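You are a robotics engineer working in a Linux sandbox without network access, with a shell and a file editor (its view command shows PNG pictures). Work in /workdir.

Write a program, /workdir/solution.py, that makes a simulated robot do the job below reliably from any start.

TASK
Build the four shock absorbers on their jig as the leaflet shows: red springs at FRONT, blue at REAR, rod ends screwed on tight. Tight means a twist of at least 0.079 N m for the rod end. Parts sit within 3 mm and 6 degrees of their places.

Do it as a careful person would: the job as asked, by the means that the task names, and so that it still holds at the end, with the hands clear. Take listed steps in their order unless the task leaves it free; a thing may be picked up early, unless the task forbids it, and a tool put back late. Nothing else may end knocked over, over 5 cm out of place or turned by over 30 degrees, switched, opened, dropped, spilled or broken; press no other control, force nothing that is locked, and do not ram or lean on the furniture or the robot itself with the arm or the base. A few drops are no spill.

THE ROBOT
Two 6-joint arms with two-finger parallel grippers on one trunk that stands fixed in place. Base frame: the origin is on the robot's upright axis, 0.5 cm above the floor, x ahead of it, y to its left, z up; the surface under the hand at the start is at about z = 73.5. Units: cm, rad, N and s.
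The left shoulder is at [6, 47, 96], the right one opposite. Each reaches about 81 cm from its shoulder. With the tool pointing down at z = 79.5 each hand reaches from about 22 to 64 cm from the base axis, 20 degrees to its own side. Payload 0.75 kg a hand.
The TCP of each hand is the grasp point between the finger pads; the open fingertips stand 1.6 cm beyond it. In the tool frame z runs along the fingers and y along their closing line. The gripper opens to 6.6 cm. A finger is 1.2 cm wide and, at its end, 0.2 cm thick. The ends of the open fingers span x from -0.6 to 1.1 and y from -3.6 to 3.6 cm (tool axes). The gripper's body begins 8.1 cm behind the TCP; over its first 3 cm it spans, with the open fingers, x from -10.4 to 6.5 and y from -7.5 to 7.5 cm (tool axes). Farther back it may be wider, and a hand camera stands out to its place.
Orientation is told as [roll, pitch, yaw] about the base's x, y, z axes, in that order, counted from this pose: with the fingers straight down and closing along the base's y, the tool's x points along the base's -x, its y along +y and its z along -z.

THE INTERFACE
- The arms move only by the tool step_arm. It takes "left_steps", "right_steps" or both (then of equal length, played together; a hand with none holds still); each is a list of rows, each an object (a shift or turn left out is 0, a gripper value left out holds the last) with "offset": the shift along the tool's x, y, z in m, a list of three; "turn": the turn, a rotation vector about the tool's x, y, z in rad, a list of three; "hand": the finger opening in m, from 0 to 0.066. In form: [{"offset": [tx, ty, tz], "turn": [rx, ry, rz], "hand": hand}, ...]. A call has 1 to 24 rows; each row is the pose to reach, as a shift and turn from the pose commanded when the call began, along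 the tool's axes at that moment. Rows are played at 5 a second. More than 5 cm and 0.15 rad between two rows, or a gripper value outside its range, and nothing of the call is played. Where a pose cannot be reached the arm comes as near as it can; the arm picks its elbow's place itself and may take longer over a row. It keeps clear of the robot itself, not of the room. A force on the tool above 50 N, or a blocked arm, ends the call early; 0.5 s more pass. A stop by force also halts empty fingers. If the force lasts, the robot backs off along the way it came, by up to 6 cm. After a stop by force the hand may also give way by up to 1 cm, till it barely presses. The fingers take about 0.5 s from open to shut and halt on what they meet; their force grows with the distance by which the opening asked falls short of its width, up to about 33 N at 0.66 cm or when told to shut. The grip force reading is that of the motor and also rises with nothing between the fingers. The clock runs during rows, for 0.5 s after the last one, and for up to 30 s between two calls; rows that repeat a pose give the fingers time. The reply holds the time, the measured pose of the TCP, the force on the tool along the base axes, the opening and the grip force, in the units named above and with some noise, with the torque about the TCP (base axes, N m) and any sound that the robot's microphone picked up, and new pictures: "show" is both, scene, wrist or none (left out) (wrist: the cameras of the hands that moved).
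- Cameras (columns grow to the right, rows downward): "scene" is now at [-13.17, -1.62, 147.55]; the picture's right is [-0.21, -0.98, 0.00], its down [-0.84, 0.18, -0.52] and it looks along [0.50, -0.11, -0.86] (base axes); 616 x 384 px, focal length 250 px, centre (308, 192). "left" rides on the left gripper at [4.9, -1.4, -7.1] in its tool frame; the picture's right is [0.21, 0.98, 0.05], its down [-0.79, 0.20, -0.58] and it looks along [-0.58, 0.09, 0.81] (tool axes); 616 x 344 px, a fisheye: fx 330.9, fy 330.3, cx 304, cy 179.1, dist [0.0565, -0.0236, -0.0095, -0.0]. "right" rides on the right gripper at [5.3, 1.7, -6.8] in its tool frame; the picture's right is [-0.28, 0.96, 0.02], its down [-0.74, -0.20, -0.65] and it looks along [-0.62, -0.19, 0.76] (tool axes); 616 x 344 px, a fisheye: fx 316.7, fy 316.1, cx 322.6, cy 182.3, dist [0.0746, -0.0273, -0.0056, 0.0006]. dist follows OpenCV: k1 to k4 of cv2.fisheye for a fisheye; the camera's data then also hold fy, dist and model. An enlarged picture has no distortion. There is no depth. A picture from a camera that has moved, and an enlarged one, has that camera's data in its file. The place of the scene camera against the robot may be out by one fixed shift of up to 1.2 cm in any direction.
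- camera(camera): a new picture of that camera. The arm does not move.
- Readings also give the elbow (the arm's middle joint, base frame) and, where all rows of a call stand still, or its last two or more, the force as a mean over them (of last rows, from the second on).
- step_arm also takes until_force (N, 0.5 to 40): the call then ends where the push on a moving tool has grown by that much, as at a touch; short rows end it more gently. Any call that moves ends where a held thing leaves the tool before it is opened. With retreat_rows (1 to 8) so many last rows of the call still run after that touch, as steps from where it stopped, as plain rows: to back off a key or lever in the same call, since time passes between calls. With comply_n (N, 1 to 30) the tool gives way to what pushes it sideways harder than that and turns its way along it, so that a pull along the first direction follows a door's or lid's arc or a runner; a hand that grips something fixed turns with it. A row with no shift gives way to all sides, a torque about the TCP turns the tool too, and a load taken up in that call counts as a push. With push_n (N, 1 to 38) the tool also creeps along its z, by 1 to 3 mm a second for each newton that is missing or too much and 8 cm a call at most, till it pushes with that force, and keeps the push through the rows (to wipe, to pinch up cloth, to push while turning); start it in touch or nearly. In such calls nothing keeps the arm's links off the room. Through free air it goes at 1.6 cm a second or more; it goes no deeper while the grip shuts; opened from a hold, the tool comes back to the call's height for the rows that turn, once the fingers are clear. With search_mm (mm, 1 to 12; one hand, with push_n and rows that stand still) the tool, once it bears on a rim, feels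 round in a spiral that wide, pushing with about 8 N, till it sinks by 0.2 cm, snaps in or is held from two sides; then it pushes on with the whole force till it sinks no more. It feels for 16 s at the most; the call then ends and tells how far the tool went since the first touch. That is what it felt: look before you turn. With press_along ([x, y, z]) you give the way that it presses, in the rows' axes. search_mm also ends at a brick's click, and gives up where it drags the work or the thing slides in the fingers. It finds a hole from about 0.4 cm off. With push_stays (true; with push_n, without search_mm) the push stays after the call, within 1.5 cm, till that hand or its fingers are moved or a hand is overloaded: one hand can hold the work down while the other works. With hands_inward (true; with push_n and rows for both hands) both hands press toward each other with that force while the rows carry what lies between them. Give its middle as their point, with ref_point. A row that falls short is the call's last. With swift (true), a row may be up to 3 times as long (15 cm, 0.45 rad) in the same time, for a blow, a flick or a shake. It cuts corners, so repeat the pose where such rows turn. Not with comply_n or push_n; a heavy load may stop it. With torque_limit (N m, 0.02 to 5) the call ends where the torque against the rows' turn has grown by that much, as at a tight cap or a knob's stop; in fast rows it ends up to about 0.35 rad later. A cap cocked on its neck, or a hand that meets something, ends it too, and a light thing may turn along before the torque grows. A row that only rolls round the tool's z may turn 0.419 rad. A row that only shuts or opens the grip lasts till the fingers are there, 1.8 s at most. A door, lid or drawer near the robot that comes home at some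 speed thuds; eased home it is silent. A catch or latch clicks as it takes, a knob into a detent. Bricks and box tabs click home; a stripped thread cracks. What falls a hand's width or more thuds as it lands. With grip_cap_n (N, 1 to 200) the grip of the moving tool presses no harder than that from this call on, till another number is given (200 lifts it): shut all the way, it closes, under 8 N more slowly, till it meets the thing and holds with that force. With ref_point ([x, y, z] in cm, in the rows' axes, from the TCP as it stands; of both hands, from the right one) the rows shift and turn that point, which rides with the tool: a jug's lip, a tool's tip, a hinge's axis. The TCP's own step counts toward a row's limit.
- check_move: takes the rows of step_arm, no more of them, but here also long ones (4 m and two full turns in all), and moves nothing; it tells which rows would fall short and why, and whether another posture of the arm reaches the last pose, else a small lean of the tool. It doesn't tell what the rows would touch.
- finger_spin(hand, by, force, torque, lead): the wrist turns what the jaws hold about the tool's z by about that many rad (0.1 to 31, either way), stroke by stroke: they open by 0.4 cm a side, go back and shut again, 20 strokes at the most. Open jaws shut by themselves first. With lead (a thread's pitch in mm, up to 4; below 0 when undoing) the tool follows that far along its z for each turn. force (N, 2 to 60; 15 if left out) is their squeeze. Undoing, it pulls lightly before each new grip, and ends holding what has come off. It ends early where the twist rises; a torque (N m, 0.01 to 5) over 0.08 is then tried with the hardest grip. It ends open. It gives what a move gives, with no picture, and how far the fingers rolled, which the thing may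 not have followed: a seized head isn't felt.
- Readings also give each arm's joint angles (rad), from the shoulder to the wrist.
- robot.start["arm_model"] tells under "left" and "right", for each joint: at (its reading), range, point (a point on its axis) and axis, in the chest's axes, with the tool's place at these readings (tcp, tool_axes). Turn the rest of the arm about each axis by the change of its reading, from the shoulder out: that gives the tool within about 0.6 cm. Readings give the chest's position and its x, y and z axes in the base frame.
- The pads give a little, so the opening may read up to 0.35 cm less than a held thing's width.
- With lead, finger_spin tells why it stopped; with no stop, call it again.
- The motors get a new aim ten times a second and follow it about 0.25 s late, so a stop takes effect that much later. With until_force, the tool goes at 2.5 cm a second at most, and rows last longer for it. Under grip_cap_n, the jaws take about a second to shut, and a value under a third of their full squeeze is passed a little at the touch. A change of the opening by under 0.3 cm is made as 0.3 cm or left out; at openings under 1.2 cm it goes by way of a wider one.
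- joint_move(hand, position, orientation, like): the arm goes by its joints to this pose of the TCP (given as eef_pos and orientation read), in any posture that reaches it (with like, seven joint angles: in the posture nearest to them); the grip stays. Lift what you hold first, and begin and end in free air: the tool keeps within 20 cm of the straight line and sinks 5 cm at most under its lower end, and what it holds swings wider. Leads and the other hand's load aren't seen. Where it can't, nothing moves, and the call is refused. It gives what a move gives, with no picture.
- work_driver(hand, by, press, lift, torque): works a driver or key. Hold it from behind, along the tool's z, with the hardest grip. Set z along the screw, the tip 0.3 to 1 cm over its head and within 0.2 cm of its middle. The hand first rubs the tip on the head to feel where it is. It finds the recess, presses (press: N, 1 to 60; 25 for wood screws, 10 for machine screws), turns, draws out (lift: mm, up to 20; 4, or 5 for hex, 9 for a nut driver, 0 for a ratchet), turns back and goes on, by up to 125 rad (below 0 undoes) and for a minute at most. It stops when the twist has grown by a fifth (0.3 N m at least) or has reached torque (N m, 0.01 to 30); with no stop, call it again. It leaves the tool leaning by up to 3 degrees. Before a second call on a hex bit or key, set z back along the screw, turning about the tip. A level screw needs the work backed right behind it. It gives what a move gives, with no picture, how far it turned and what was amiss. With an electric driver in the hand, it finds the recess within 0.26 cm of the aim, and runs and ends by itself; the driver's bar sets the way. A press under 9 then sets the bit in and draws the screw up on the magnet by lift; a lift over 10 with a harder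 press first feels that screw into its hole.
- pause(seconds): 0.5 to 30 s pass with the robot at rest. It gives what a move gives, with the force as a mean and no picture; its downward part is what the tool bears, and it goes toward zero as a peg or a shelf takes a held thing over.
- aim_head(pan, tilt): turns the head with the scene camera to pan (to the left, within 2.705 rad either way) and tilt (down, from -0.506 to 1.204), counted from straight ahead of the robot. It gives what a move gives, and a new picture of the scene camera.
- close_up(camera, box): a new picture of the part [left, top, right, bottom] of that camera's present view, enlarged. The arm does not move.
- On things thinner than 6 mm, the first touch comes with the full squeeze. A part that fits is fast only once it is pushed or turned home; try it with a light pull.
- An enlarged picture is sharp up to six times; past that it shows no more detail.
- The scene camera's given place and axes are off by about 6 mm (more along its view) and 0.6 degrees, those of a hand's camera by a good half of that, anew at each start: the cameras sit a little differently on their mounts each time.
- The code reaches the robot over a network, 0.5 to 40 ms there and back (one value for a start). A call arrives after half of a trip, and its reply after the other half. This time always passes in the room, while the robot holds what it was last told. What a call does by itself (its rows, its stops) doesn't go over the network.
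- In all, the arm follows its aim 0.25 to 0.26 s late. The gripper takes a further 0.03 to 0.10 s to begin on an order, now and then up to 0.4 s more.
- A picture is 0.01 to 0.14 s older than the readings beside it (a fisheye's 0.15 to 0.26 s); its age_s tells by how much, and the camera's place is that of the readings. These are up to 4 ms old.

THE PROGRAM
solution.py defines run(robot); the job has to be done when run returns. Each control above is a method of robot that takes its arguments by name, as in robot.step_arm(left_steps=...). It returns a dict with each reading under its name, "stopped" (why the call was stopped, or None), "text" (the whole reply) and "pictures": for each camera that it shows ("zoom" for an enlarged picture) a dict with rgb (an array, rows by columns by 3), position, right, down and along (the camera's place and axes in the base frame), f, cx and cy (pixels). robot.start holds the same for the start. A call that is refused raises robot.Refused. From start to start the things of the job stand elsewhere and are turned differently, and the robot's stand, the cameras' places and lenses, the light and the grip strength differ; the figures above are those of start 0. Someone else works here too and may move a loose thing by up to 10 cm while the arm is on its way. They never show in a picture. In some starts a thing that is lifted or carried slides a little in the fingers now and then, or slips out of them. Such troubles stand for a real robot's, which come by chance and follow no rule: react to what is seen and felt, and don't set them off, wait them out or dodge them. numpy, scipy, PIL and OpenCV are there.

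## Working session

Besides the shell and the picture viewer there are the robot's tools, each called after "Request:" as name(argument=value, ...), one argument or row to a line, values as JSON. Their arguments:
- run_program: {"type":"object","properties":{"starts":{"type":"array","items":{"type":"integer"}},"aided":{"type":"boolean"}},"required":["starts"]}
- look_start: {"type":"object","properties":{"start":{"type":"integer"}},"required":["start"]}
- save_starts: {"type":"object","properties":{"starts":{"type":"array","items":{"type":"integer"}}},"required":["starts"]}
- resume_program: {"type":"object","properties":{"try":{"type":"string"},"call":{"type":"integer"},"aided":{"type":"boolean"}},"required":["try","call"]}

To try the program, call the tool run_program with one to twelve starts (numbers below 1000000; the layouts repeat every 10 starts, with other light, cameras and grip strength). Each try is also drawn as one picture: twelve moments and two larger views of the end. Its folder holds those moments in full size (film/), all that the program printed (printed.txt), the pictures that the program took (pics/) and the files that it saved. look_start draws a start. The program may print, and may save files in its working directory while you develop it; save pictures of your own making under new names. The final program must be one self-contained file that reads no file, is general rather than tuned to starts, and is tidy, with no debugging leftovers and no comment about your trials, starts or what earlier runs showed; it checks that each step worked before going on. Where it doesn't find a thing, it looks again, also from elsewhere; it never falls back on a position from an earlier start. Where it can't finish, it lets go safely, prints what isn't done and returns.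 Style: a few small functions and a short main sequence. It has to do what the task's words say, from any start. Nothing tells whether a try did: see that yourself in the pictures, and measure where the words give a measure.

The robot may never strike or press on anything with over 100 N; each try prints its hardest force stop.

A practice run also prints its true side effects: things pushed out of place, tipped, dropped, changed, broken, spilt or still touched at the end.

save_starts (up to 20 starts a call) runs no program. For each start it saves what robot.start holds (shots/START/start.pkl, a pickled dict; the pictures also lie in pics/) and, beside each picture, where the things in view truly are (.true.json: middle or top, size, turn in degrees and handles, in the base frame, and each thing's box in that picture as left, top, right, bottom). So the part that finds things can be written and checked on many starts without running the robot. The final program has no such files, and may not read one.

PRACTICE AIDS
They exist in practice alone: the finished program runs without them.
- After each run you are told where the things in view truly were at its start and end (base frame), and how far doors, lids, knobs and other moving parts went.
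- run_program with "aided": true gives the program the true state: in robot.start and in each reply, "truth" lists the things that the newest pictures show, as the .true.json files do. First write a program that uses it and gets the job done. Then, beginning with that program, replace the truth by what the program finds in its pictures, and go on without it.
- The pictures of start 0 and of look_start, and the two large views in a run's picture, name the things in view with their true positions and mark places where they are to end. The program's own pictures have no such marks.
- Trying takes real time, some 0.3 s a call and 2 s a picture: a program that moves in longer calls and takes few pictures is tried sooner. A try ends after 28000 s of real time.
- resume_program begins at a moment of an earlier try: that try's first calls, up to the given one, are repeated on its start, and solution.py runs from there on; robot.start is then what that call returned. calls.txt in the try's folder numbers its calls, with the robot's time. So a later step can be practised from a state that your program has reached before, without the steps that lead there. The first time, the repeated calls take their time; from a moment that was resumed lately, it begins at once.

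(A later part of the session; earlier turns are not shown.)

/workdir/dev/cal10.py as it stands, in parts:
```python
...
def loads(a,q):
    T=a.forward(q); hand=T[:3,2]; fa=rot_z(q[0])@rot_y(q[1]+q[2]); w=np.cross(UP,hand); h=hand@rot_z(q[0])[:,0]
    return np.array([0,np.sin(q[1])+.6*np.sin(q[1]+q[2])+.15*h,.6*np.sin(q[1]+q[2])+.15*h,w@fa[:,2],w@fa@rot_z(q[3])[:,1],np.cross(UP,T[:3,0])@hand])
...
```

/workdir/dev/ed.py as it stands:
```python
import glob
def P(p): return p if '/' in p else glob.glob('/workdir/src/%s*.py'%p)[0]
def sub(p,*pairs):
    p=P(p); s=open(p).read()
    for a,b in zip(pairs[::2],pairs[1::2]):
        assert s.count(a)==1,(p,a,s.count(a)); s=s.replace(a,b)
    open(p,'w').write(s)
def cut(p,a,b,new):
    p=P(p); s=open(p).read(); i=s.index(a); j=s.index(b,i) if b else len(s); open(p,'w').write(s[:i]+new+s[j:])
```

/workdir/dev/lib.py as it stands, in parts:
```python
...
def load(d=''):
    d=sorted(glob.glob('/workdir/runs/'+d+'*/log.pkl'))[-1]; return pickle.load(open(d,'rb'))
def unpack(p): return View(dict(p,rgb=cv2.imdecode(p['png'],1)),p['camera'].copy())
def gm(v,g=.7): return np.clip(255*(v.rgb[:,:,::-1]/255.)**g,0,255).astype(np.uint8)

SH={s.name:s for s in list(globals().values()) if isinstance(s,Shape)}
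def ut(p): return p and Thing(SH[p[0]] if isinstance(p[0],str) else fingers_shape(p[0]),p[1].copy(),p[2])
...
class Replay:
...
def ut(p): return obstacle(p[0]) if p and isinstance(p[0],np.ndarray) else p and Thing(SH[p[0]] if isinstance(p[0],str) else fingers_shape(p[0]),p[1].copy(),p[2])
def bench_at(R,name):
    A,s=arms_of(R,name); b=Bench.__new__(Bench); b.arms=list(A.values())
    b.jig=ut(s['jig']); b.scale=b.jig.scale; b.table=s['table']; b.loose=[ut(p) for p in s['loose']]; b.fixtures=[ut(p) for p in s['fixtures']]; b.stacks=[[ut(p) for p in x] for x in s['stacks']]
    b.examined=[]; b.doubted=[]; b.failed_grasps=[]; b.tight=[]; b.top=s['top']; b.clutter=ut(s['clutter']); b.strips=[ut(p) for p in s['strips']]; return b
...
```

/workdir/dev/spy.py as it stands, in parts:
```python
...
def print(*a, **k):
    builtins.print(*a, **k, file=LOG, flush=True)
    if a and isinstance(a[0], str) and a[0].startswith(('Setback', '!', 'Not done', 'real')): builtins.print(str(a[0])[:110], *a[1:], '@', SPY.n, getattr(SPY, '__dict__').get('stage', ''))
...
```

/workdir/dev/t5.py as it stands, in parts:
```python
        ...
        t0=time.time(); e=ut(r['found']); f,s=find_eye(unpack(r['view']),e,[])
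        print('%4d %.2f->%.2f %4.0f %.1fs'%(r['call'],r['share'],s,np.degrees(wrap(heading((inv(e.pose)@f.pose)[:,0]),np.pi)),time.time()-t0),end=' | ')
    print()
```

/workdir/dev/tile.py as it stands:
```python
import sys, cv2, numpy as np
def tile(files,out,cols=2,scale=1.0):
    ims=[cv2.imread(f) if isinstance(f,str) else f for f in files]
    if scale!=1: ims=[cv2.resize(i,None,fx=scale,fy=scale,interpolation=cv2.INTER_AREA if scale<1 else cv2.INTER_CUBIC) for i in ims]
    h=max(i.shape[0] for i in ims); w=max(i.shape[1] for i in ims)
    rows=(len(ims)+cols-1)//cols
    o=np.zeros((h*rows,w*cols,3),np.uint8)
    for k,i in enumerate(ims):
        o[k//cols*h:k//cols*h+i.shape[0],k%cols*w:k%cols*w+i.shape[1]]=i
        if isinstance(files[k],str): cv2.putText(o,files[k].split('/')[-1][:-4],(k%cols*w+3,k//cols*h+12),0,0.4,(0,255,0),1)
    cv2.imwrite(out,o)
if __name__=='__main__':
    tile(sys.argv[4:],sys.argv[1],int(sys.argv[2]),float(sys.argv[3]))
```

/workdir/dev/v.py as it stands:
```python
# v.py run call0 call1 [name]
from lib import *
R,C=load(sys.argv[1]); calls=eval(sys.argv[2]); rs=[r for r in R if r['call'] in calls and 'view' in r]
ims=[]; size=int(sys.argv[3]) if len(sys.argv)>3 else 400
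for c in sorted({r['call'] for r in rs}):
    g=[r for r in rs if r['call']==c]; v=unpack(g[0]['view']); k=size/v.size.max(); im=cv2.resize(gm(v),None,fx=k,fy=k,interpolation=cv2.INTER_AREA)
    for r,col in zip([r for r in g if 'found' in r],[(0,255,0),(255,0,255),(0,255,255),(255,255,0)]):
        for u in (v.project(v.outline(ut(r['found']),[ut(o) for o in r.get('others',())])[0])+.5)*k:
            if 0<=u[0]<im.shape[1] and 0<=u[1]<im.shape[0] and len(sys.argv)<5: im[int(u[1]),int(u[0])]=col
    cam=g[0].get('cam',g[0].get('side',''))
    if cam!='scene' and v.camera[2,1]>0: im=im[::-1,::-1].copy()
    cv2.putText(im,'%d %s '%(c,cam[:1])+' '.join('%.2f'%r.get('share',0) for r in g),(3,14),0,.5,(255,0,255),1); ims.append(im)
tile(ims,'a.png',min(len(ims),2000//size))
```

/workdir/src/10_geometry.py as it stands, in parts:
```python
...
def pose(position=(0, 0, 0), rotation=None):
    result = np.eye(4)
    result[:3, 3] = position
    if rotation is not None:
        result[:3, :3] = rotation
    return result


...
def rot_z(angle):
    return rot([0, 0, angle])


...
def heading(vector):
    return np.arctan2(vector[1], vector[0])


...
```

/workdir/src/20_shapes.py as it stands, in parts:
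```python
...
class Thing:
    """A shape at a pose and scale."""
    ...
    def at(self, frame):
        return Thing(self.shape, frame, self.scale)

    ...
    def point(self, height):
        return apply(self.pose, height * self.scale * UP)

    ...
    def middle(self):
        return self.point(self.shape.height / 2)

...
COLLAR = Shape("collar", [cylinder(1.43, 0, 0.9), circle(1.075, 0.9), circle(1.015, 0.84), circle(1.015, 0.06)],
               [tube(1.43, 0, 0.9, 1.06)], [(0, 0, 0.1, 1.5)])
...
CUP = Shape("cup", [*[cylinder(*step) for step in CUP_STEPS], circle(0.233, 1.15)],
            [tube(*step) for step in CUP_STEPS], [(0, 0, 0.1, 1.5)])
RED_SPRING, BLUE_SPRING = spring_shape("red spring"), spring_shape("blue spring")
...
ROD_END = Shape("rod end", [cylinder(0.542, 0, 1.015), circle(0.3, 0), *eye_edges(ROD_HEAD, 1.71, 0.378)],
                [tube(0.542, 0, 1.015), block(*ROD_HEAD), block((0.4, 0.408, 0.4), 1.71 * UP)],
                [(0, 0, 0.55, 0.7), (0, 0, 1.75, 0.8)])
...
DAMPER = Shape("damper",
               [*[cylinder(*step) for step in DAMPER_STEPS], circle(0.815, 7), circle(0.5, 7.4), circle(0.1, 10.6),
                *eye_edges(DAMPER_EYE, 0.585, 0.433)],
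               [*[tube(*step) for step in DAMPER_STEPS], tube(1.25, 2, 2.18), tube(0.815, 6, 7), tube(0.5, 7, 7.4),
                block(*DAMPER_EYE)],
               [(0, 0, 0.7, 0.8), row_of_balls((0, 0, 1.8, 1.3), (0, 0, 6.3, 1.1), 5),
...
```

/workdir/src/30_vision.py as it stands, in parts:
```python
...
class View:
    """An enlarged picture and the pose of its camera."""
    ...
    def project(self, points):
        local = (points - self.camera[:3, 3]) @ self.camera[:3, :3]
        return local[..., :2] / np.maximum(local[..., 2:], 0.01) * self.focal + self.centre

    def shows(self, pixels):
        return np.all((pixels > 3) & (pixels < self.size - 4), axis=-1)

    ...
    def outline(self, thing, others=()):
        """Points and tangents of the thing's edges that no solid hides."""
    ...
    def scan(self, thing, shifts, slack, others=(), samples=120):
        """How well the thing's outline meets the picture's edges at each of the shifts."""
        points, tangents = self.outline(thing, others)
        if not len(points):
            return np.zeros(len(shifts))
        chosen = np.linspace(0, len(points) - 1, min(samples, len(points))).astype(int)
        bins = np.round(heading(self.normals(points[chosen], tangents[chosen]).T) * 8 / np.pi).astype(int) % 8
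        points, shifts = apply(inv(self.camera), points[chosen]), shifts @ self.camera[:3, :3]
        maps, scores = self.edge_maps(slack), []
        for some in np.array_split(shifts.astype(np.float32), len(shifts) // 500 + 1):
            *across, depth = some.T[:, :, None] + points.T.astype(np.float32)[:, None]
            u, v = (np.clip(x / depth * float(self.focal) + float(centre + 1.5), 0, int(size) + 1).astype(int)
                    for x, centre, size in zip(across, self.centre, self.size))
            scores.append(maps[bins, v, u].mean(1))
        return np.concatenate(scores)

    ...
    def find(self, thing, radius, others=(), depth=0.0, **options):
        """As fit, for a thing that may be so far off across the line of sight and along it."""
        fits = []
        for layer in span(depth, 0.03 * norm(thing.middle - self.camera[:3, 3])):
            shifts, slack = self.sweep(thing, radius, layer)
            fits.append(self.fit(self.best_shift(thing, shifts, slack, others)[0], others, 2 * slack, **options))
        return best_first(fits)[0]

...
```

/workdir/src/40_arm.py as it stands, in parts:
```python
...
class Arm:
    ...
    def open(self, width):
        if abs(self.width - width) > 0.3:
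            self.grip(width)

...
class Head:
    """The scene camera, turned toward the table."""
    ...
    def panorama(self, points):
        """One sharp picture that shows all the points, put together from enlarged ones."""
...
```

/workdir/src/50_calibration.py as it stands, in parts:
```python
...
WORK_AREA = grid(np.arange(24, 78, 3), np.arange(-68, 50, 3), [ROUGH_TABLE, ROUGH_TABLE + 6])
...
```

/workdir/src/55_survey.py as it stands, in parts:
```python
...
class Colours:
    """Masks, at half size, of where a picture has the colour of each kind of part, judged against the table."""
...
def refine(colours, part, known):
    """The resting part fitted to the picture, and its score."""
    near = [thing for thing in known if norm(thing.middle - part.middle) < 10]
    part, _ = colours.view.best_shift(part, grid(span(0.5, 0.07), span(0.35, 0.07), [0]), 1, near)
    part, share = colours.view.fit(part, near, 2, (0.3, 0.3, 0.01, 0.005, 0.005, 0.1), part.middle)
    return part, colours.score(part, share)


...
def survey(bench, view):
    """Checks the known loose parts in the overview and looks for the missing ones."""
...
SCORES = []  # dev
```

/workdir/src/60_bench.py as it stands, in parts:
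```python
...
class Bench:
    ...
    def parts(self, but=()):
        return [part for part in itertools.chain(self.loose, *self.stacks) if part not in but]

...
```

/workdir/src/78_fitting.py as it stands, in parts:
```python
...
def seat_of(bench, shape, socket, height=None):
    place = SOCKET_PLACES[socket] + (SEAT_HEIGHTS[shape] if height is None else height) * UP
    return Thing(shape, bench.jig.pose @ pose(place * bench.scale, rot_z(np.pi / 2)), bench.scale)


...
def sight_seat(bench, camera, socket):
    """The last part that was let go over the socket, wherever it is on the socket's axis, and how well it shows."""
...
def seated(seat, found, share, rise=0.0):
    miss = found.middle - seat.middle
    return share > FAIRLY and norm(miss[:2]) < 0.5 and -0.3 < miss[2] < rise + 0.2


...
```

```bash
cd /workdir/dev; cat > mkseats.py <<'EOF'
from lib import *
out=[]
for d in sorted(glob.glob('/workdir/runs/0[345][1268]_start*/log.pkl')):
    run=d.split('/')[-2]
    if run[:3] not in('032','036','041','051'): continue
    R,C=pickle.load(open(d,'rb')); m=None
    for r in R:
        if r['tag']=='mark': m=r
        if r['tag']=='seat' and m:
            S=pickle.loads(m['state']); out.append(dict(run=run,call=r['call'],view=r['view'],jig=S['jig'],thing=r['thing'],found=r['found'],share=r['share'],hands=r['others'][:2]))
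    print(run,len(out))
pickle.dump(out,open('seats.pkl','wb'))
EOF
timeout 550 python3 mkseats.py | tail -3; ls -la seats.pkl; python3 v.py 051_start52 '[737]' 500; cp a.png a1.png; python3 v.py 051_start54 '[956]' 500; cp a.png a2.png;  python3 v.py 051_start56 '[961,1001]' 500; cp a.png a3.png; python3 -c "
import cv2,numpy as np
cv2.imwrite('a.png',np.hstack([cv2.imread(f'a{i}.png') for i in (1,2,3)]))"
```

```text
051_start58 349
051_start59 379
051_start61 404
-rw-r--r-- 1 agent agent 44767718 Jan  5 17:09 seats.pkl
```

View /workdir/dev/a.png

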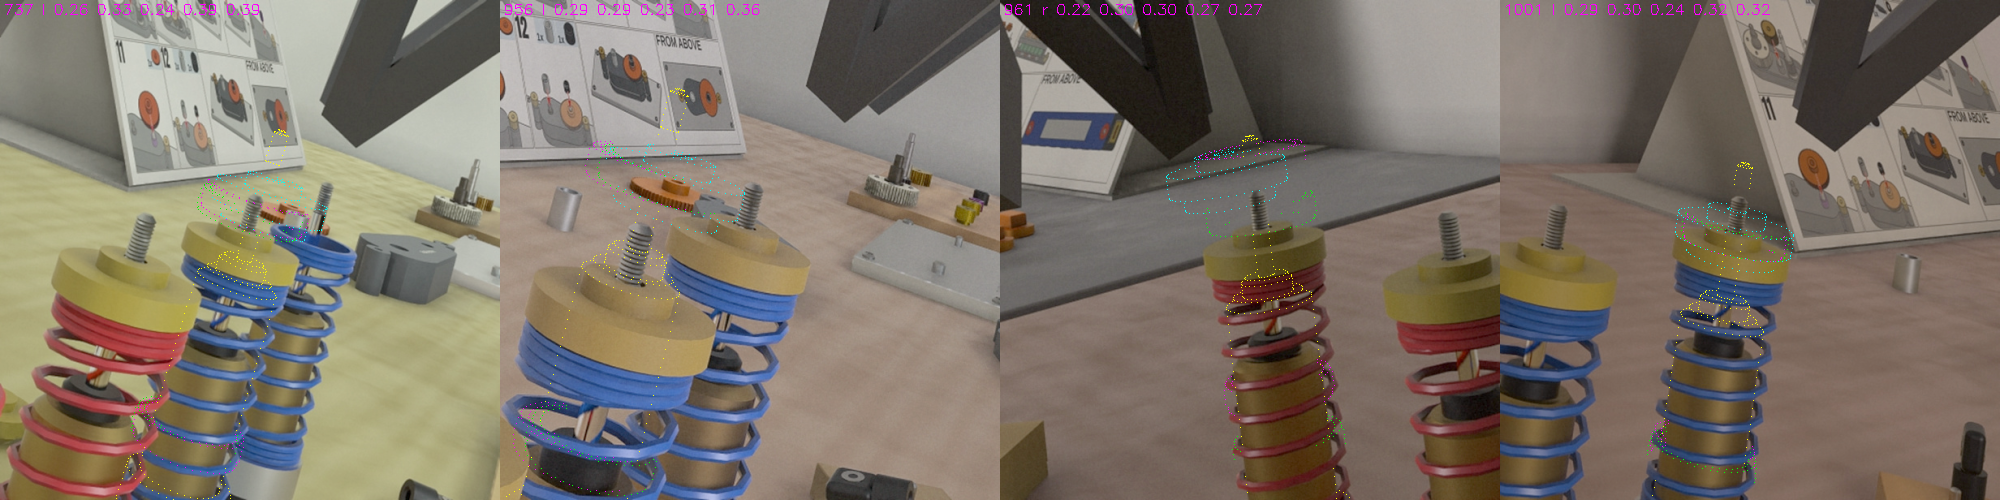

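```bash
cd /workdir/dev; python3 - <<'EOF'
from ed import *
sub('30','''        """How well the thing's outline meets the picture's edges at each of the shifts."""
        points, tangents = self.outline(thing, others)
        if not len(points):
            return np.zeros(len(shifts))
        chosen = np.linspace(0, len(points) - 1, min(samples, len(points))).astype(int)
''','''        """How well the thing's outline, as far as it is in view, meets the picture's edges at each of the shifts."""
        points, tangents = self.outline(thing, others)
        shown = np.flatnonzero(self.shows(self.project(points)))
        if len(shown) < 12:
            return np.zeros(len(shifts))
        chosen = shown[np.linspace(0, len(shown) - 1, min(samples, len(shown))).astype(int)]
''')
EOF
cat > tseat.py <<'EOF'
from lib import *
import lib,builtins
lib.print=lambda *a,**k:None
D=pickle.load(open('seats.pkl','rb')); names=sys.argv[1].split(','); off=float(sys.argv[2]) if len(sys.argv)>2 else 0
class O: pass
res=[]
for d in D:
    sh=SH[d['thing'][0]]
    if sh.name not in names: continue
    b=O(); b.jig=ut(d['jig']); b.scale=b.jig.scale; t=ut(d['thing'])
    k=int(np.argmin([norm((seat_of(b,sh,k).middle-t.middle)[:2]) for k in range(4)]))
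    order=[DAMPER,COLLAR,RED_SPRING if k<2 else BLUE_SPRING,CUP,ROD_END]; st=[seat_of(b,s,k) for s in order[:order.index(sh)+1]]
    st[-1]=st[-1].at(pose(st[-1].point(-off),rot_z(heading(t.pose[:3,0])))); b.stacks={k:st}; b.arms=[O(),O()]
    for a,h in zip(b.arms,d['hands']): a.fingers=ut(h)
    c=O(); c.side='x'; c.look=lambda *a:unpack(d['view'])
    f,s=sight_seat(b,c,k); m=f.middle-st[-1].middle; res.append((m[2],s))
    ok=seated(st[-1],f,s,.4*(sh is ROD_END))
    if ok==(off>0) or (not off and s<.5): print(d['run'],d['call'],sh.name,k,m.round(2),round(s,2),'was',round(d['share'],2),ok)
res=np.array(res); print(len(res),np.percentile(res,[0,5,50,95,100],axis=0).T)
EOF
timeout 550 python3 tseat.py "cup,rod end" > o1.txt & timeout 550 python3 tseat.py "damper,collar,red spring,blue spring" > o2.txt; wait; cat o1.txt o2.txt
```

```text
Traceback (most recent call last):
  File "/workdir/dev/tseat.py", line 16, in <module>
    f,s=sight_seat(b,c,k); m=f.middle-st[-1].middle; res.append((m[2],s))
        ~~~~~~~~~~^^^^^^^
  File "/workdir/src/78_fitting.py", line 194, in sight_seat
    rec("seat", view=pack(view), thing=pt(part), found=pt(found), share=share, cam=camera.side, others=[pt(t) for t in others])  # dev
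                     ^^^^
NameError: name 'pack' is not defined. Did you mean: 'pick'?
Traceback (most recent call last):
  File "/workdir/dev/tseat.py", line 16, in <module>
    f,s=sight_seat(b,c,k); m=f.middle-st[-1].middle; res.append((m[2],s))
        ~~~~~~~~~~^^^^^^^
  File "/workdir/src/78_fitting.py", line 194, in sight_seat
    rec("seat", view=pack(view), thing=pt(part), found=pt(found), share=share, cam=camera.side, others=[pt(t) for t in others])  # dev
                     ^^^^
NameError: name 'pack' is not defined. Did you mean: 'pick'?
```

```bash
cd /workdir/dev; echo "def pack(v): return None" >> lib.py; export OMP_NUM_THREADS=1 OPENBLAS_NUM_THREADS=1; time (timeout 550 python3 tseat.py "cup,rod end" > o1.txt & timeout 550 python3 tseat.py "damper,collar,red spring,blue spring" > o2.txt; wait); cat o1.txt o2.txt
```

```text
036_start42 730 cup 2 [-0.47 -0.09 -0.16] 0.38 was 0.36 False
036_start42 834 cup 3 [-0.25  0.03 -0.49] 0.75 was 0.68 False
051_start52 737 cup 2 [ 0.26  0.06 -0.35] 0.8 was 0.39 False
183 [[-0.488 -0.052  0.019  0.428  0.476]
 [ 0.376  0.637  0.781  0.889  0.918]]
032_start0 186 damper 2 [-0.    0.03 -0.01] 0.47 was 0.47 True
032_start0 395 damper 3 [-0.    0.    0.01] 0.49 was 0.49 True
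032_start45 137 damper 1 [-0.01  0.   -0.02] 0.5 was 0.5 True
036_start41 319 collar 1 [-0.18 -0.04  0.28] 0.26 was 0.26 False
036_start41 327 collar 1 [ 0.32 -0.39  0.57] 0.4 was 0.39 False
036_start41 332 collar 1 [0.06 0.27 0.05] 0.38 was 0.57 False
036_start41 378 damper 1 [ 0.36  0.45 -0.32] 0.2 was 0.21 False
036_start41 382 damper 1 [ 0.02  0.08 -0.59] 0.28 was 0.24 False
036_start44 363 collar 1 [ 0.19 -0.04  0.11] 0.3 was 0.37 False
036_start44 371 collar 1 [-0.14  0.17  0.64] 0.48 was 0.49 False
036_start44 377 collar 1 [-0.15 -0.27  4.63] 0.57 was 0.49 False
036_start44 384 damper 1 [ 0.37 -0.46  0.21] 0.2 was 0.2 False
036_start44 392 damper 1 [0.11 0.38 0.01] 0.19 was 0.19 False
041_start41 572 damper 0 [ 0.33 -0.4  -0.55] 0.16 was 0.21 False
041_start41 575 damper 0 [ 0.12 -0.4  -0.62] 0.26 was 0.26 False
041_start46 208 damper 1 [-0.01 -0.   -0.05] 0.5 was 0.5 True
041_start46 759 collar 0 [0.05 0.07 4.5 ] 0.45 was 0.6 False
041_start46 766 collar 0 [ 0.01 -0.06  0.63] 0.44 was 0.42 False
041_start46 781 damper 0 [-0.19 -0.22  0.13] 0.25 was 0.25 False
041_start46 788 damper 0 [ 0.07 -0.22 -0.57] 0.31 was 0.31 False
051_start52 364 collar 2 [-0.02  0.   -0.  ] 0.41 was 0.41 True
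051_start57 449 red spring 1 [-0.   -0.    0.02] 0.49 was 0.49 True
051_start58 522 collar 0 [-0.05 -0.06  0.8 ] 0.33 was 0.3 False
051_start58 530 collar 0 [ 0.08 -0.28 -0.01] 0.31 was 0.42 False
051_start58 537 damper 0 [ 0.3   0.37 -0.29] 0.28 was 0.29 False
051_start58 544 damper 0 [ 0.1  -0.38 -0.05] 0.23 was 0.24 False
221 [[-0.617 -0.047 -0.001  0.053  4.633]
 [ 0.158  0.312  0.638  0.891  0.925]]
real	2m20.087s
user	3m32.579s
sys	0m7.730s
```

```bash
cd /workdir/dev; cat > vv.sh <<'EOF'
#!/bin/sh
# vv.sh size run calls run calls ...
s=$1; shift; i=0; rm -f vv_*.png
while [ $# -gt 1 ]; do python3 v.py $1 "$2" $s; cp a.png vv_$i.png; i=$((i+1)); shift; shift; done
python3 -c "
import cv2,glob,numpy as np
from tile import tile
ims=[]
for f in sorted(glob.glob('vv_*.png')):
    im=cv2.imread(f)
    ims+=[t for y in range(0,im.shape[0],$s) for x in range(0,im.shape[1],$s) for t in [im[y:y+$s,x:x+$s]] if t.any()]
tile(ims,'a.png',min(len(ims),1900//$s))"
EOF
chmod +x vv.sh; ./vv.sh 380 051_start54 '[639,641]' 051_start56 '[724,726]' 051_start57 '[472,473,476,477,481,482,514,515]'; ./lg 051_start57 "ready red spring 0" 24 | cut -c1-150; ./lg 051_start56 "ready blue spring 3" 14 | cut -c1-150; for r in 56 59; do grep -A22 "^Setback.*cannot reach" ../runs/051_start$r/log.txt | grep "File\|^Setb" | sed 's/.*, in //' | tr '\n' ' '; echo; done
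```

```text
-- ready red spring 0 call 462 t 560
 load moved [0.27 0.06 -0.22] 2.0 0.49 467
 l [0.05 0.09 -0.55] 0.25 0.62 [-3. 1.] r [-0.04 0.06 1.45] 0.5 0.0 [0. -0.] => [0.01 0. 1.48] err [0. 0. 0.] 470
 l [0.82 0.41 -1.11] 0.21 0.53 [-0. 0.] r [-0.1 0.06 0.31] 0.43 0.35 [-0. 0.] => [0.01 -0.02 0.32] err [0. 0. 0.] 475
 l [1.42 0.47 -1.79] 0.32 0.37 [-6. 1.] r [-0.21 -0.03 0.37] 0.42 0.35 [0. 0.] => [-0.01 -0.05 0.27] err [0. 0. 0.] 479
 l [0.81 0.39 -1.15] 0.18 0.51 [0. -0.] r [-0.17 0.18 0.32] 0.43 0.39 [0. -0.] => [-0.04 0.13 0.28] err [0. 0. 0.] 482
Setback: the red spring does not show over its place
-- red spring 0 try 1 call 482 t 581
seat collar 0 [0.03 0.03 0.] 0.88 0.88 492
 plan right 0 0.09 1.03
-- ready red spring 0 call 492 t 596
 load moved [0.13 0.11 0.03] 3.0 0.51 500
 l [2.44 -0.43 0.46] 0.37 0.61 [-14. 4.] r [0.08 0.14 1.48] 0.5 0.0 [-0. 0.] => [0.11 0.06 1.52] err [0. 0. 0.] 503
 l [0.71 0.55 -0.89] 0.16 0.36 [0. 0.] r [-0.09 -0.02 0.07] 0.45 0.3 [0. 0.] => [0.02 -0.08 0.32] err [0. 0. 0.] 507
 l [0.24 0.72 -0.14] 0.28 0.51 [0. -8.] r [-0.19 0.04 0.49] 0.43 0.37 [0. -0.] => [0.06 0.01 0.37] err [0. 0. 0.] 511
 l [0.95 0.88 -0.79] 0.17 0.34 [4. -11.] r [-0.07 -0.01 0.06] 0.42 0.33 [0. -0.] => [-0.04 -0.06 0.23] err [0. 0. 0.] 515
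Setback: the red spring does not show over its place
-- red spring 0 try 2 call 515 t 624
seat collar 0 [0.03 0.04 -0.01] 0.91 0.91 525
 plan right 0 0.1 1.03
 load moved [-0.02 0.01 0.01] 0.0 0.49 532
put down right [30. 0. 73.7] [0.09 0.02 -0.22] 535
fetch red spring 0.08
take right red spring [315. 26.] 3.4 [30.15 -0.53 76.52] off [0.06 -0.55 -0.31] miss [-0.07 -0.09 0.02] 2.64 q2 0.89 546
-- ready blue spring 3 call 762 t 949
 load moved [-0.32 0.16 0.01] 3.0 0.35 770
 r [-0.97 0.06 1.2] 0.55 0.56 [-1. -1.] l [-1.03 -0.24 0.93] 0.33 0.35 [-4. 2.] => [-0.91 0.17 1.2] err [0.84 -0.2 0.1] 773
 r [0.32 0.59 1.36] 0.53 0.63 [-0. -5.] l [-0.67 -1.42 -0.22] 0.35 0.51 [0. -0.] => [0.22 0.41 1.36] err [0.68 -0.51 0.26] 776
 r [-0.44 -0.8 -0.04] 0.62 0.39 [-2. 4.] l [-1.3 -0.4 -0.3] 0.4 0.26 [-2. 4.] => [-0.95 0.29 0.18] err [0.68 -0.51 0.26] 782
Setback: the left arm cannot reach that far
-- blue spring 3 try 2 call 782 t 970
seat collar 3 [0.01 -0.01 -0.01] 0.84 0.84 790
 plan left 3 10.48 1.03
 load moved [-0.18 0.03 -0.1] 1.0 0.52 795
put down left [34. 0. 73.77] [0.14 -0.1 -0.26] 800
fetch blue spring 0.06
take right blue spring [315. 26.] 3.4 [34.04 -0.2 76.45] off [-0.1 -0.1 -0.07] miss [0.01 0.2 0.13] 2.35 q2 1.41 817
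 plan right 3 0.06 1.03
Setback: the left arm cannot reach that far persist put_on fit bring steer_in settle slide follow Setback: the left arm cannot reach that far persist put_on tighten turn_about follow Setback: the left arm cannot reach that far persist put_on tighten turn_about follow Setback: the cup is not where it was expected 
Setback: the right arm cannot reach that far persist put_on fit turn_about follow Setback: the left arm cannot reach that far persist put_on fit turn_about follow 
```

View /workdir/dev/a.png

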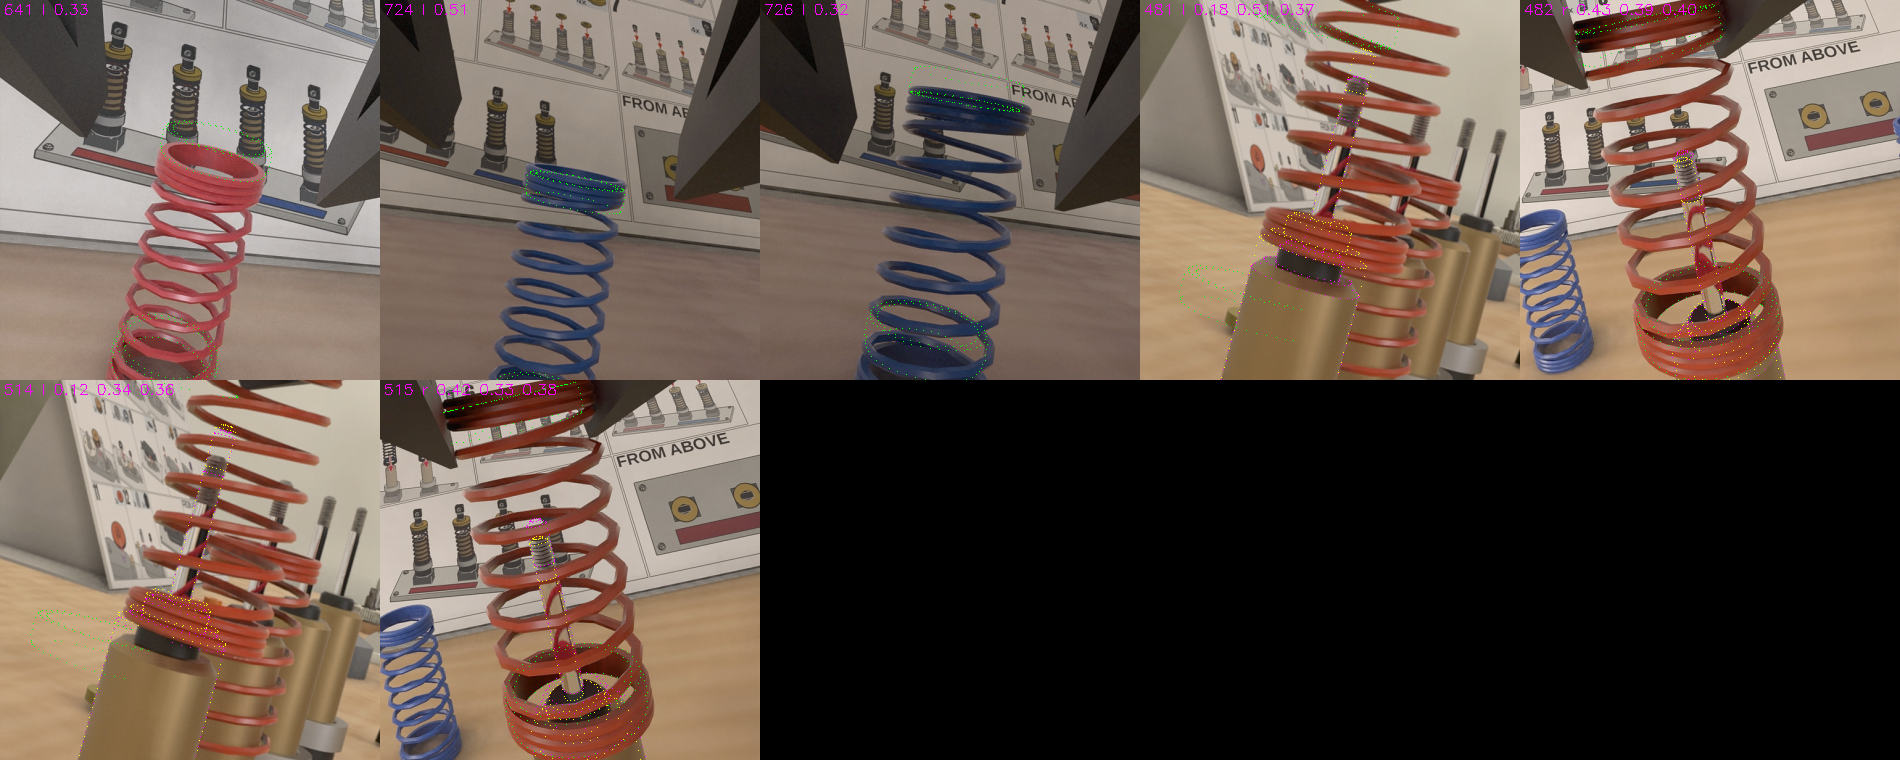

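```bash
cd /workdir/dev; cat > tfind.py <<'EOF'
from lib import *
n=0; better=worse=0
for run in sys.argv[1:]:
    R,C=load(run)
    for r in R:
        if r['tag']!='find' or r['cam']=='scene' or not isinstance(r['thing'][0],str): continue
        if 'spring' not in r['thing'][0] and r['share']>.55: continue
        v=unpack(r['view']); t=ut(r['thing']); o=[ut(x) for x in r['others']]; P=v.outline(t,o)[0]
        if v.shows(v.project(P)).all(): continue
        f,s=v.find(t,r['radius'],o,r['depth'],**r['o']); n+=1
        if abs(s-r['share'])>.06: print(run[-2:],r['call'],t.shape.name,'%.2f->%.2f'%(r['share'],s),'in %.2f'%v.shows(v.project(P)).mean(),(f.middle-t.middle).round(2),end=' | '); better+=s>r['share']; worse+=s<r['share']
        elif r['call'] in(641,726): print('**',r['call'],s)
print(n,better,worse)
EOF
export OMP_NUM_THREADS=1 OPENBLAS_NUM_THREADS=1; time (timeout 550 python3 tfind.py 051_start54 051_start57 > o1.txt & timeout 550 python3 tfind.py 051_start56 051_start59 > o2.txt; wait); cat o1.txt o2.txt
```

```text
54 291 damper 0.34->0.22 in 0.47 [-0.21 -0.16  0.11] | 54 641 red spring 0.33->0.64 in 0.75 [ 0.3   0.06 -0.07] | 54 693 damper 0.44->0.00 in 0.00 [-1.24 -1.79 -1.67] | 54 698 damper 0.31->0.40 in 0.64 [ 0.05 -0.11 -0.27] | 54 710 blue spring 0.59->0.71 in 0.60 [ 0.28  0.15 -0.11] | 54 731 damper 0.37->0.00 in 0.00 [-0.63 -0.5  -0.32] | 54 731 damper 0.48->0.00 in 0.00 [-1.38 -1.73 -1.58] | 54 736 damper 0.43->0.55 in 0.56 [0.16 0.2  0.08] | 54 736 damper 0.42->0.54 in 0.56 [0.16 0.21 0.08] | 54 851 red spring 0.42->0.54 in 0.51 [0.05 0.03 0.04] | 54 851 damper 0.41->0.26 in 0.61 [0.06 0.1  0.08] | 54 886 blue spring 0.45->0.52 in 0.50 [ 0.14  0.09 -0.07] | 54 890 blue spring 0.70->0.59 in 0.27 [0.03 0.08 0.02] | 54 964 blue spring 0.62->0.71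 in 0.25 [-0.15 -0.03  0.09] | 54 1325 red spring 0.61->0.75 in 0.25 [-0.02  0.05  0.06] | 54 1373 cup 0.54->0.00 in 0.00 [-0.33 -0.56 -0.61] | 54 1373 cup 0.30->0.00 in 0.00 [-0.17 -1.94 -1.84] | 54 1392 cup 0.34->0.88 in 0.37 [0.06 0.06 0.07] | 54 1402 cup 0.34->0.83 in 0.34 [0.03 0.08 0.07] | 54 1412 cup 0.36->0.86 in 0.34 [0.03 0.06 0.06] | 54 1422 cup 0.33->0.83 in 0.34 [0.06 0.09 0.07] | 54 1432 cup 0.36->0.85 in 0.36 [0.08 0.05 0.04] | 54 1442 cup 0.33->0.87 in 0.35 [0.06 0.08 0.06] | 54 1452 cup 0.32->0.84 in 0.37 [0.06 0.09 0.05] | 57 444 damper 0.35->0.51 in 0.62 [ 0.   -0.42  0.04] | 57 449 damper 0.30->0.46 in 0.81 [ 0.08 -0.13 -0.01] | 57 470 damper 0.00->0.59 in 0.04 [ 0.01 -0.07  0.04] | 57 470 damper 0.34->0.00 in 0.04 [ 0.76  0.08 -0.71] | 57 474 damper 0.36->0.52 in 0.62 [-0.06 -0.12  0.05] | 57 478 damper 0.37->0.50 in 0.62 [-0.08 -0.04  0.06] | 57 481 damper 0.37->0.51 in 0.62 [-0.09 -0.03  0.06] | 57 503 damper 0.38->0.00 in 0.00 [-0.8  -1.89 -2.  ] | 57 506 damper 0.36->0.50 in 0.60 [-0.07 -0.13  0.07] | 57 506 damper 0.36->0.50 in 0.60 [-0.07 -0.12  0.07] | 57 510 damper 0.38->0.51 in 0.56 [ 0.1  -0.61 -0.02] | 57 514 damper 0.34->0.53 in 0.59 [-0.06 -0.13  0.07] | 57 514 damper 0.36->0.53 in 0.59 [-0.06 -0.12  0.07] | 57 633 damper 0.44->0.54 in 0.68 [ 0.34 -0.05  0.08] | 57 634 blue spring 0.32->0.39 in 0.86 [-0.03 -0.02  0.02] | 57 684 red spring 0.55->0.73 in 0.26 [ 0.04  0.08 -0.  ] | 57 722 damper 0.34->0.44 in 0.59 [-0.02  0.07 -0.01] | 57 737 blue spring 0.68->0.50 in 0.25 [-0.05 -0.02  0.05] | 57 777 damper 0.35->0.45 in 0.59 [-0.04 -0.03 -0.02] | 57 784 red spring 0.70->0.52 in 0.26 [-0.02  0.14  0.06] | 57 1380 cup 0.30->0.78 in 0.86 [-1.09 -0.3  -0.11] | 314 33 12
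56 248 jig 0.10->0.48 in 0.03 [-0.03  0.05  0.02] | 56 248 jig 0.38->0.51 in 0.03 [ 0.07  0.06 -0.01] | 56 254 jig 0.32->0.55 in 0.23 [0.01 0.09 0.05] | 56 645 damper 0.35->0.47 in 0.85 [-0.08 -0.13 -0.35] | 56 707 damper 0.19->0.52 in 0.16 [-0.58 -0.04  0.57] | 56 726 blue spring 0.32->0.49 in 0.71 [-0.28  0.17  0.19] | 56 756 blue spring 0.47->0.64 in 0.61 [ 0.23  0.08 -0.12] | 56 773 damper 0.35->0.00 in 0.00 [-0.57 -0.57 -0.39] | 56 773 damper 0.49->0.00 in 0.00 [-1.16 -1.79 -1.66] | 56 776 damper 0.51->0.00 in 0.00 [-1.38 -1.77 -1.54] | 56 781 damper 0.43->0.57 in 0.63 [ 0.12  0.11 -0.06] | 56 782 damper 0.26->0.37 in 0.42 [ 0.13  0.56 -0.11] | 56 782 damper 0.33->0.49 in 0.42 [-0.01  0.55 -0.12] | 56 829 damper 0.21->0.50 in 0.20 [ 0.61  0.2  -0.93] | 56 990 damper 0.32->0.40 in 0.60 [-0.01 -0.01  0.  ] | 56 1009 blue spring 0.56->0.72 in 0.25 [-0.02  0.04  0.02] | 56 1265 cup 0.24->0.82 in 0.35 [ 0.15  0.11 -0.07] | 56 1280 cup 0.22->0.83 in 0.27 [ 0.18  0.13 -0.08] | 56 1333 cup 0.22->0.78 in 0.24 [ 0.12  0.09 -0.08] | 56 1347 cup 0.23->0.80 in 0.20 [ 0.16  0.12 -0.11] | 56 1361 cup 0.23->0.80 in 0.20 [ 0.15  0.13 -0.1 ] | 56 1375 cup 0.23->0.80 in 0.23 [ 0.09  0.09 -0.05] | 56 1411 red spring 0.71->0.77 in 0.25 [ 0.02 -0.03 -0.03] | 59 494 damper 0.27->0.71 in 0.27 [-0.28 -0.64  0.33] | 59 590 damper 0.19->0.50 in 0.15 [-0.34  0.77  0.7 ] | 59 634 damper 0.44->0.55 in 0.62 [ 0.05 -0.15 -0.06] | 59 634 damper 0.46->0.56 in 0.62 [ 0.24 -0.52 -0.12] | 59 728 damper 0.41->0.51 in 0.32 [ 0.04 -0.03 -0.01] | 59 736 red spring 0.51->0.64 in 0.27 [-0.05  0.08 -0.03] | 59 736 red spring 0.28->0.62 in 0.27 [ 0.44  0.59 -0.02] | 59 775 blue spring 0.47->0.57 in 0.26 [ 0.05 -0.02 -0.02] | 59 775 blue spring 0.39->0.61 in 0.26 [ 0.39 -0.34  0.03] | 59 858 damper 0.36->0.43 in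 0.65 [ 0.03 -0.05  0.02] | 59 873 blue spring 0.27->0.71 in 0.25 [-0.2  -0.15  0.27] | 59 1268 red spring 0.78->0.70 in 0.25 [ 0.13  0.1  -0.04] | 59 1334 red spring 0.60->0.66 in 0.25 [-0.06  0.07  0.03] | 287 32 4
real	0m46.447s
user	1m23.865s
sys	0m6.419s
```

```bash
cd /workdir/dev; python3 - <<'EOF'
from ed import *
sub('30','''        if len(shown) < 12:
            return np.zeros(len(shifts))
''','''        if len(shown) < 12:
            return -1e-6 * norm(shifts, axis=1)
''')
EOF
cat >> lib.py <<'EOF'
def overviews(run):
    """(first call, panorama view, bench before it) for each overview after the set-up"""
    import os
    d='/workdir/runs/'+run; R,_=load(run); marks=[r for r in R if r['tag']=='mark']
    fs=sorted((f for f in glob.glob(d+'/pics/*_zoom.png')),key=lambda f:int(os.path.basename(f).split('_')[0]))
    L=[l for l in open(d+'/calls.txt') if 'close_up' in l]; F=[(int(l.split()[0]),f) for l,f in zip(L[::-1],fs[::-1]) if 'scene' in l][::-1]
    groups=[]
    for c,f in F:
        if c<marks[0]['call']: continue
        if groups and groups[-1][-1][0]==c-1: groups[-1].append((c,f))
        else: groups.append([(c,f)])
    for g in groups:
        m=[r for r in marks if r['call']<g[0][0]][-1]; S=pickle.loads(m['state']); b=bench_at([m],m['name'])
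        h=Head.__new__(Head); h.lens=S['lens']; h.whole=View(h.lens,S['cam']); h.robot=Replay.__new__(Replay); h.robot.f=[f for _,f in g]
        yield g[0][0],m['name'],(lambda h=h:h.panorama(WORK_AREA)),b
EOF
cat > t12.py <<'EOF'
from lib import *
import lib
for c,name,mk,b in overviews('051_start57'):
    print(c,name,[p.middle.round(1) for p in b.loose if p.shape is CUP])
    if c>870: break
    if c<600: continue
    v=mk(); SCORES.clear(); col=Colours(v)
    print('  refine',[round(refine(col,p,b.parts([p]))[1],2) for p in b.loose if p.shape is CUP])
    survey(b,v); print('  ',[(p.shape.name,p.middle.round(1),round(s,2)) for p,s in SCORES[:8]])
    t=Thing(CUP,pose((61.7,-40.2,b.table)),b.scale); print('  true',refine(col,t,[])[1])
im=gm(v); k=1900/im.shape[1]; cv2.imwrite('a.png',cv2.resize(im,None,fx=k,fy=k,interpolation=cv2.INTER_AREA))
EOF
timeout 500 python3 t12.py
```

```text
Traceback (most recent call last):
  File "/workdir/dev/t12.py", line 11, in <module>
    im=gm(v); k=1900/im.shape[1]; cv2.imwrite('a.png',cv2.resize(im,None,fx=k,fy=k,interpolation=cv2.INTER_AREA))
          ^
NameError: name 'v' is not defined
```

View /workdir/dev/a.png

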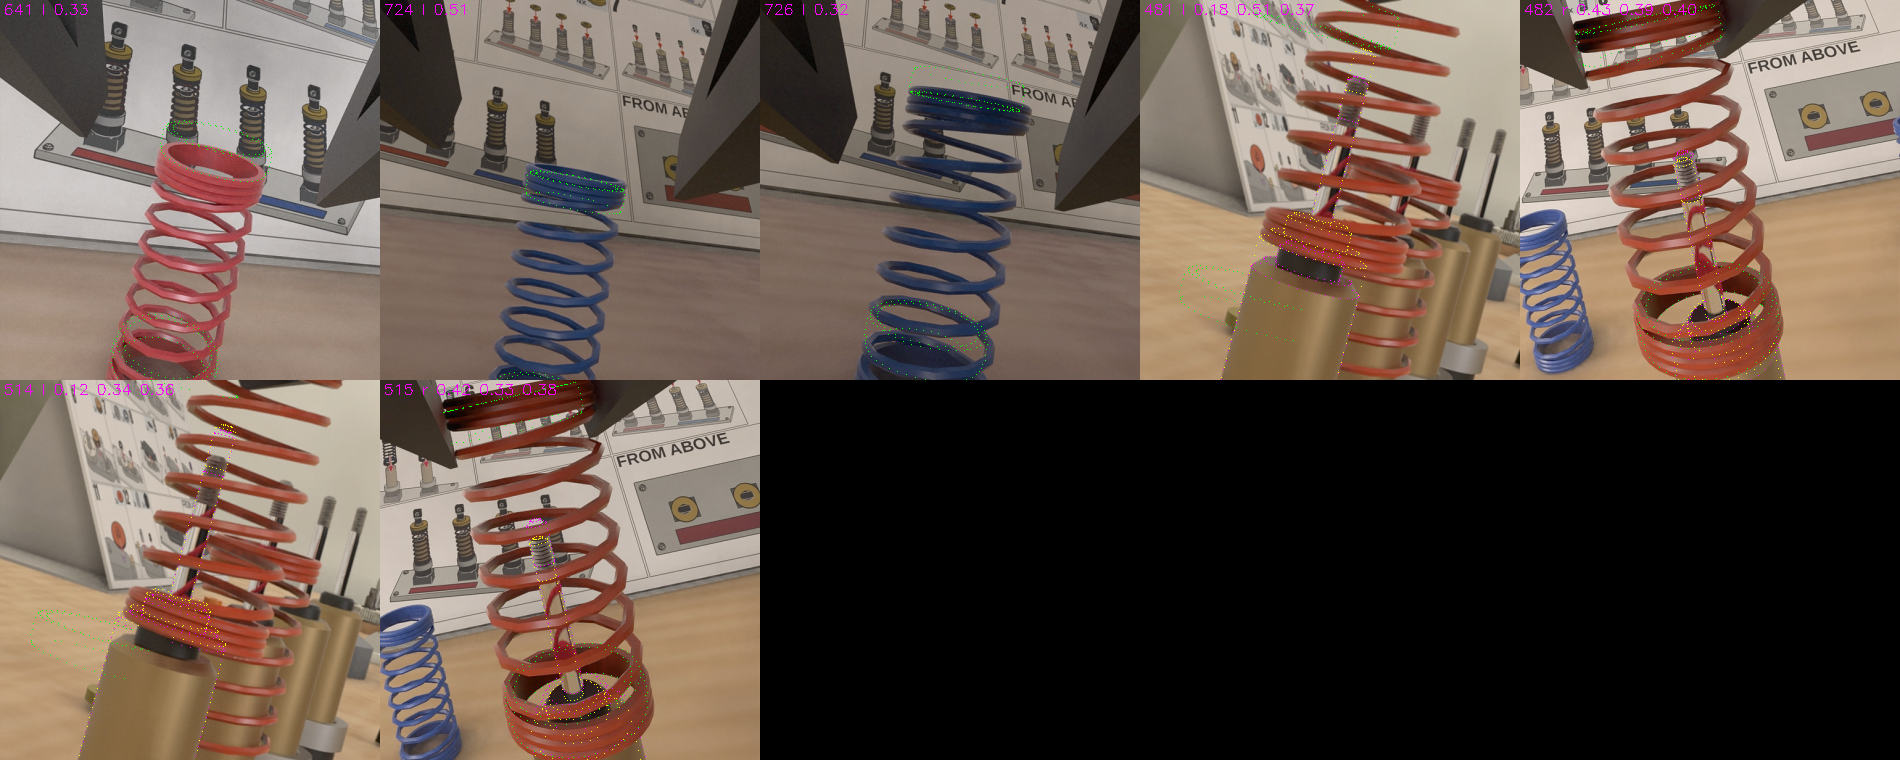

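```bash
cd /workdir/dev; grep close_up ../runs/051_start57/calls.txt | head -2; sed -i "s/if 'scene' in l\]\[::-1\]/if json.load(open(f[:-4]+'.json'))['position'][2]>135][::-1]/" lib.py; timeout 500 python3 t12.py
```

```text
5 7.1 s close_up
6 7.2 s close_up
56 damper 1 try 0 []
227 collar 1 try 0 [array([ 32. , -59.9,  74.3]), array([ 65. , -24.4,  74.3]), array([ 50.7, -64.8,  74.3]), array([ 62.6, -40.3,  74.3])]
255 collar 1 try 1 [array([ 32. , -59.9,  74.3]), array([ 65. , -24.4,  74.3]), array([ 50.7, -64.8,  74.3]), array([ 62.6, -40.3,  74.3])]
403 red spring 1 try 0 [array([ 32. , -59.9,  74.3]), array([ 65. , -24.4,  74.3]), array([ 50.7, -64.8,  74.3]), array([ 62.6, -40.3,  74.3])]
643 cup 1 try 0 [array([ 32. , -59.9,  74.3]), array([ 65. , -24.4,  74.3]), array([ 50.7, -64.8,  74.3]), array([ 62.6, -40.3,  74.3])]
  refine [np.float64(1.3), np.float64(1.21), np.float64(1.27), np.float64(0.76)]
   [('cup', array([ 62.6, -40.3,  74.3]), np.float64(0.76)), ('cup', array([ 46. , -39. ,  75.4]), np.float64(0.63)), ('cup', array([ 47.2, -45. ,  75.4]), np.float64(0.54)), ('cup', array([ 41.6, -55.6,  75.4]), np.float64(0.52)), ('cup', array([38.9,  6.1, 74.3]), np.float64(0.52)), ('cup', array([ 45.2, -41.5,  75.4]), np.float64(0.49)), ('cup', array([ 44.2, -53.9,  75.4]), np.float64(0.48)), ('cup', array([ 43.2, -47.2,  75.4]), np.float64(0.48))]
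  true 0.6014278810739422
688 cup 2 try 0 [array([ 65. , -24.4,  74.3]), array([ 50.7, -64.8,  74.3])]
  refine [np.float64(1.11), np.float64(1.26)]
   [('cup', array([ 62.6, -40.3,  74.3]), np.float64(0.75)), ('cup', array([ 45.7, -38.9,  75.4]), np.float64(0.6)), ('cup', array([ 45.5, -45.4,  75.4]), np.float64(0.54)), ('cup', array([ 44.2, -54. ,  75.4]), np.float64(0.5)), ('cup', array([ 41.7, -55.3,  75.4]), np.float64(0.49)), ('cup', array([38.9,  6.1, 74.3]), np.float64(0.48)), ('cup', array([40.6,  2.3, 74.3]), np.float64(0.47)), ('cup', array([ 43.2, -51. ,  75.4]), np.float64(0.47))]
  true 0.6350882892001446
740 cup 0 try 0 [array([ 65. , -24.4,  74.3])]
  refine [np.float64(1.09)]
   [('cup', array([ 62.6, -40.3,  74.3]), np.float64(0.77)), ('cup', array([ 46.5, -39.5,  74.3]), np.float64(0.59)), ('cup', array([ 41.8, -55.1,  75.4]), np.float64(0.56)), ('cup', array([ 45.3, -45.3,  75.4]), np.float64(0.52)), ('cup', array([38.9,  6.1, 74.3]), np.float64(0.52)), ('cup', array([ 44.2, -53.9,  75.4]), np.float64(0.49)), ('cup', array([ 42.8, -50.9,  75.4]), np.float64(0.47)), ('cup', array([40.4,  2.8, 74.3]), np.float64(0.45))]
  true 0.5936524752473742
789 cup 3 try 0 []
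  refine []
   [('cup', array([ 62.6, -40.3,  74.3]), np.float64(0.75)), ('cup', array([ 46.6, -39.5,  74.3]), np.float64(0.61)), ('cup', array([ 44.2, -53.8,  75.4]), np.float64(0.54)), ('cup', array([ 45.5, -45.4,  75.4]), np.float64(0.53)), ('cup', array([38.9,  6.1, 74.3]), np.float64(0.52)), ('cup', array([ 41.7, -55.5,  75.4]), np.float64(0.49)), ('cup', array([ 43.1, -48. ,  75.4]), np.float64(0.48)), ('cup', array([ 44.6, -42.8,  75.4]), np.float64(0.48))]
  true 0.6053809377052706
826 cup 3 try 1 [array([51.7, -0.2, 74.3])]
  refine [np.float64(0.37)]
   [('cup', array([ 62.6, -40.3,  74.3]), np.float64(0.76)), ('cup', array([ 45.9, -39. ,  75.4]), np.float64(0.63)), ('cup', array([ 41.7, -55.1,  75.4]), np.float64(0.55)), ('cup', array([ 44.7, -42.3,  75.4]), np.float64(0.53)), ('cup', array([39. ,  6.1, 74.3]), np.float64(0.53)), ('cup', array([ 47.2, -45. ,  75.4]), np.float64(0.52)), ('cup', array([ 44.2, -50.7,  75.4]), np.float64(0.5)), ('cup', array([40.2,  2.4, 74.3]), np.float64(0.5))]
  true 0.6116833273449732
863 cup 3 try 2 [array([51.7, -0.2, 74.3])]
  refine [np.float64(0.34)]
   [('cup', array([ 62.6, -40.3,  74.3]), np.float64(0.77)), ('cup', array([ 46.6, -39.5,  74.3]), np.float64(0.61)), ('cup', array([ 45.5, -45.4,  75.4]), np.float64(0.52)), ('cup', array([ 44.7, -54.3,  75.4]), np.float64(0.52)), ('cup', array([ 41.7, -55.4,  75.4]), np.float64(0.5)), ('cup', array([ 44.7, -42.9,  75.4]), np.float64(0.5)), ('cup', array([39. ,  6.1, 74.3]), np.float64(0.5)), ('cup', array([ 43.7, -50.7,  75.4]), np.float64(0.48))]
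  true 0.5912347336480425
899 cup 3 try 3 [array([51.7, -0.2, 74.3])]
```

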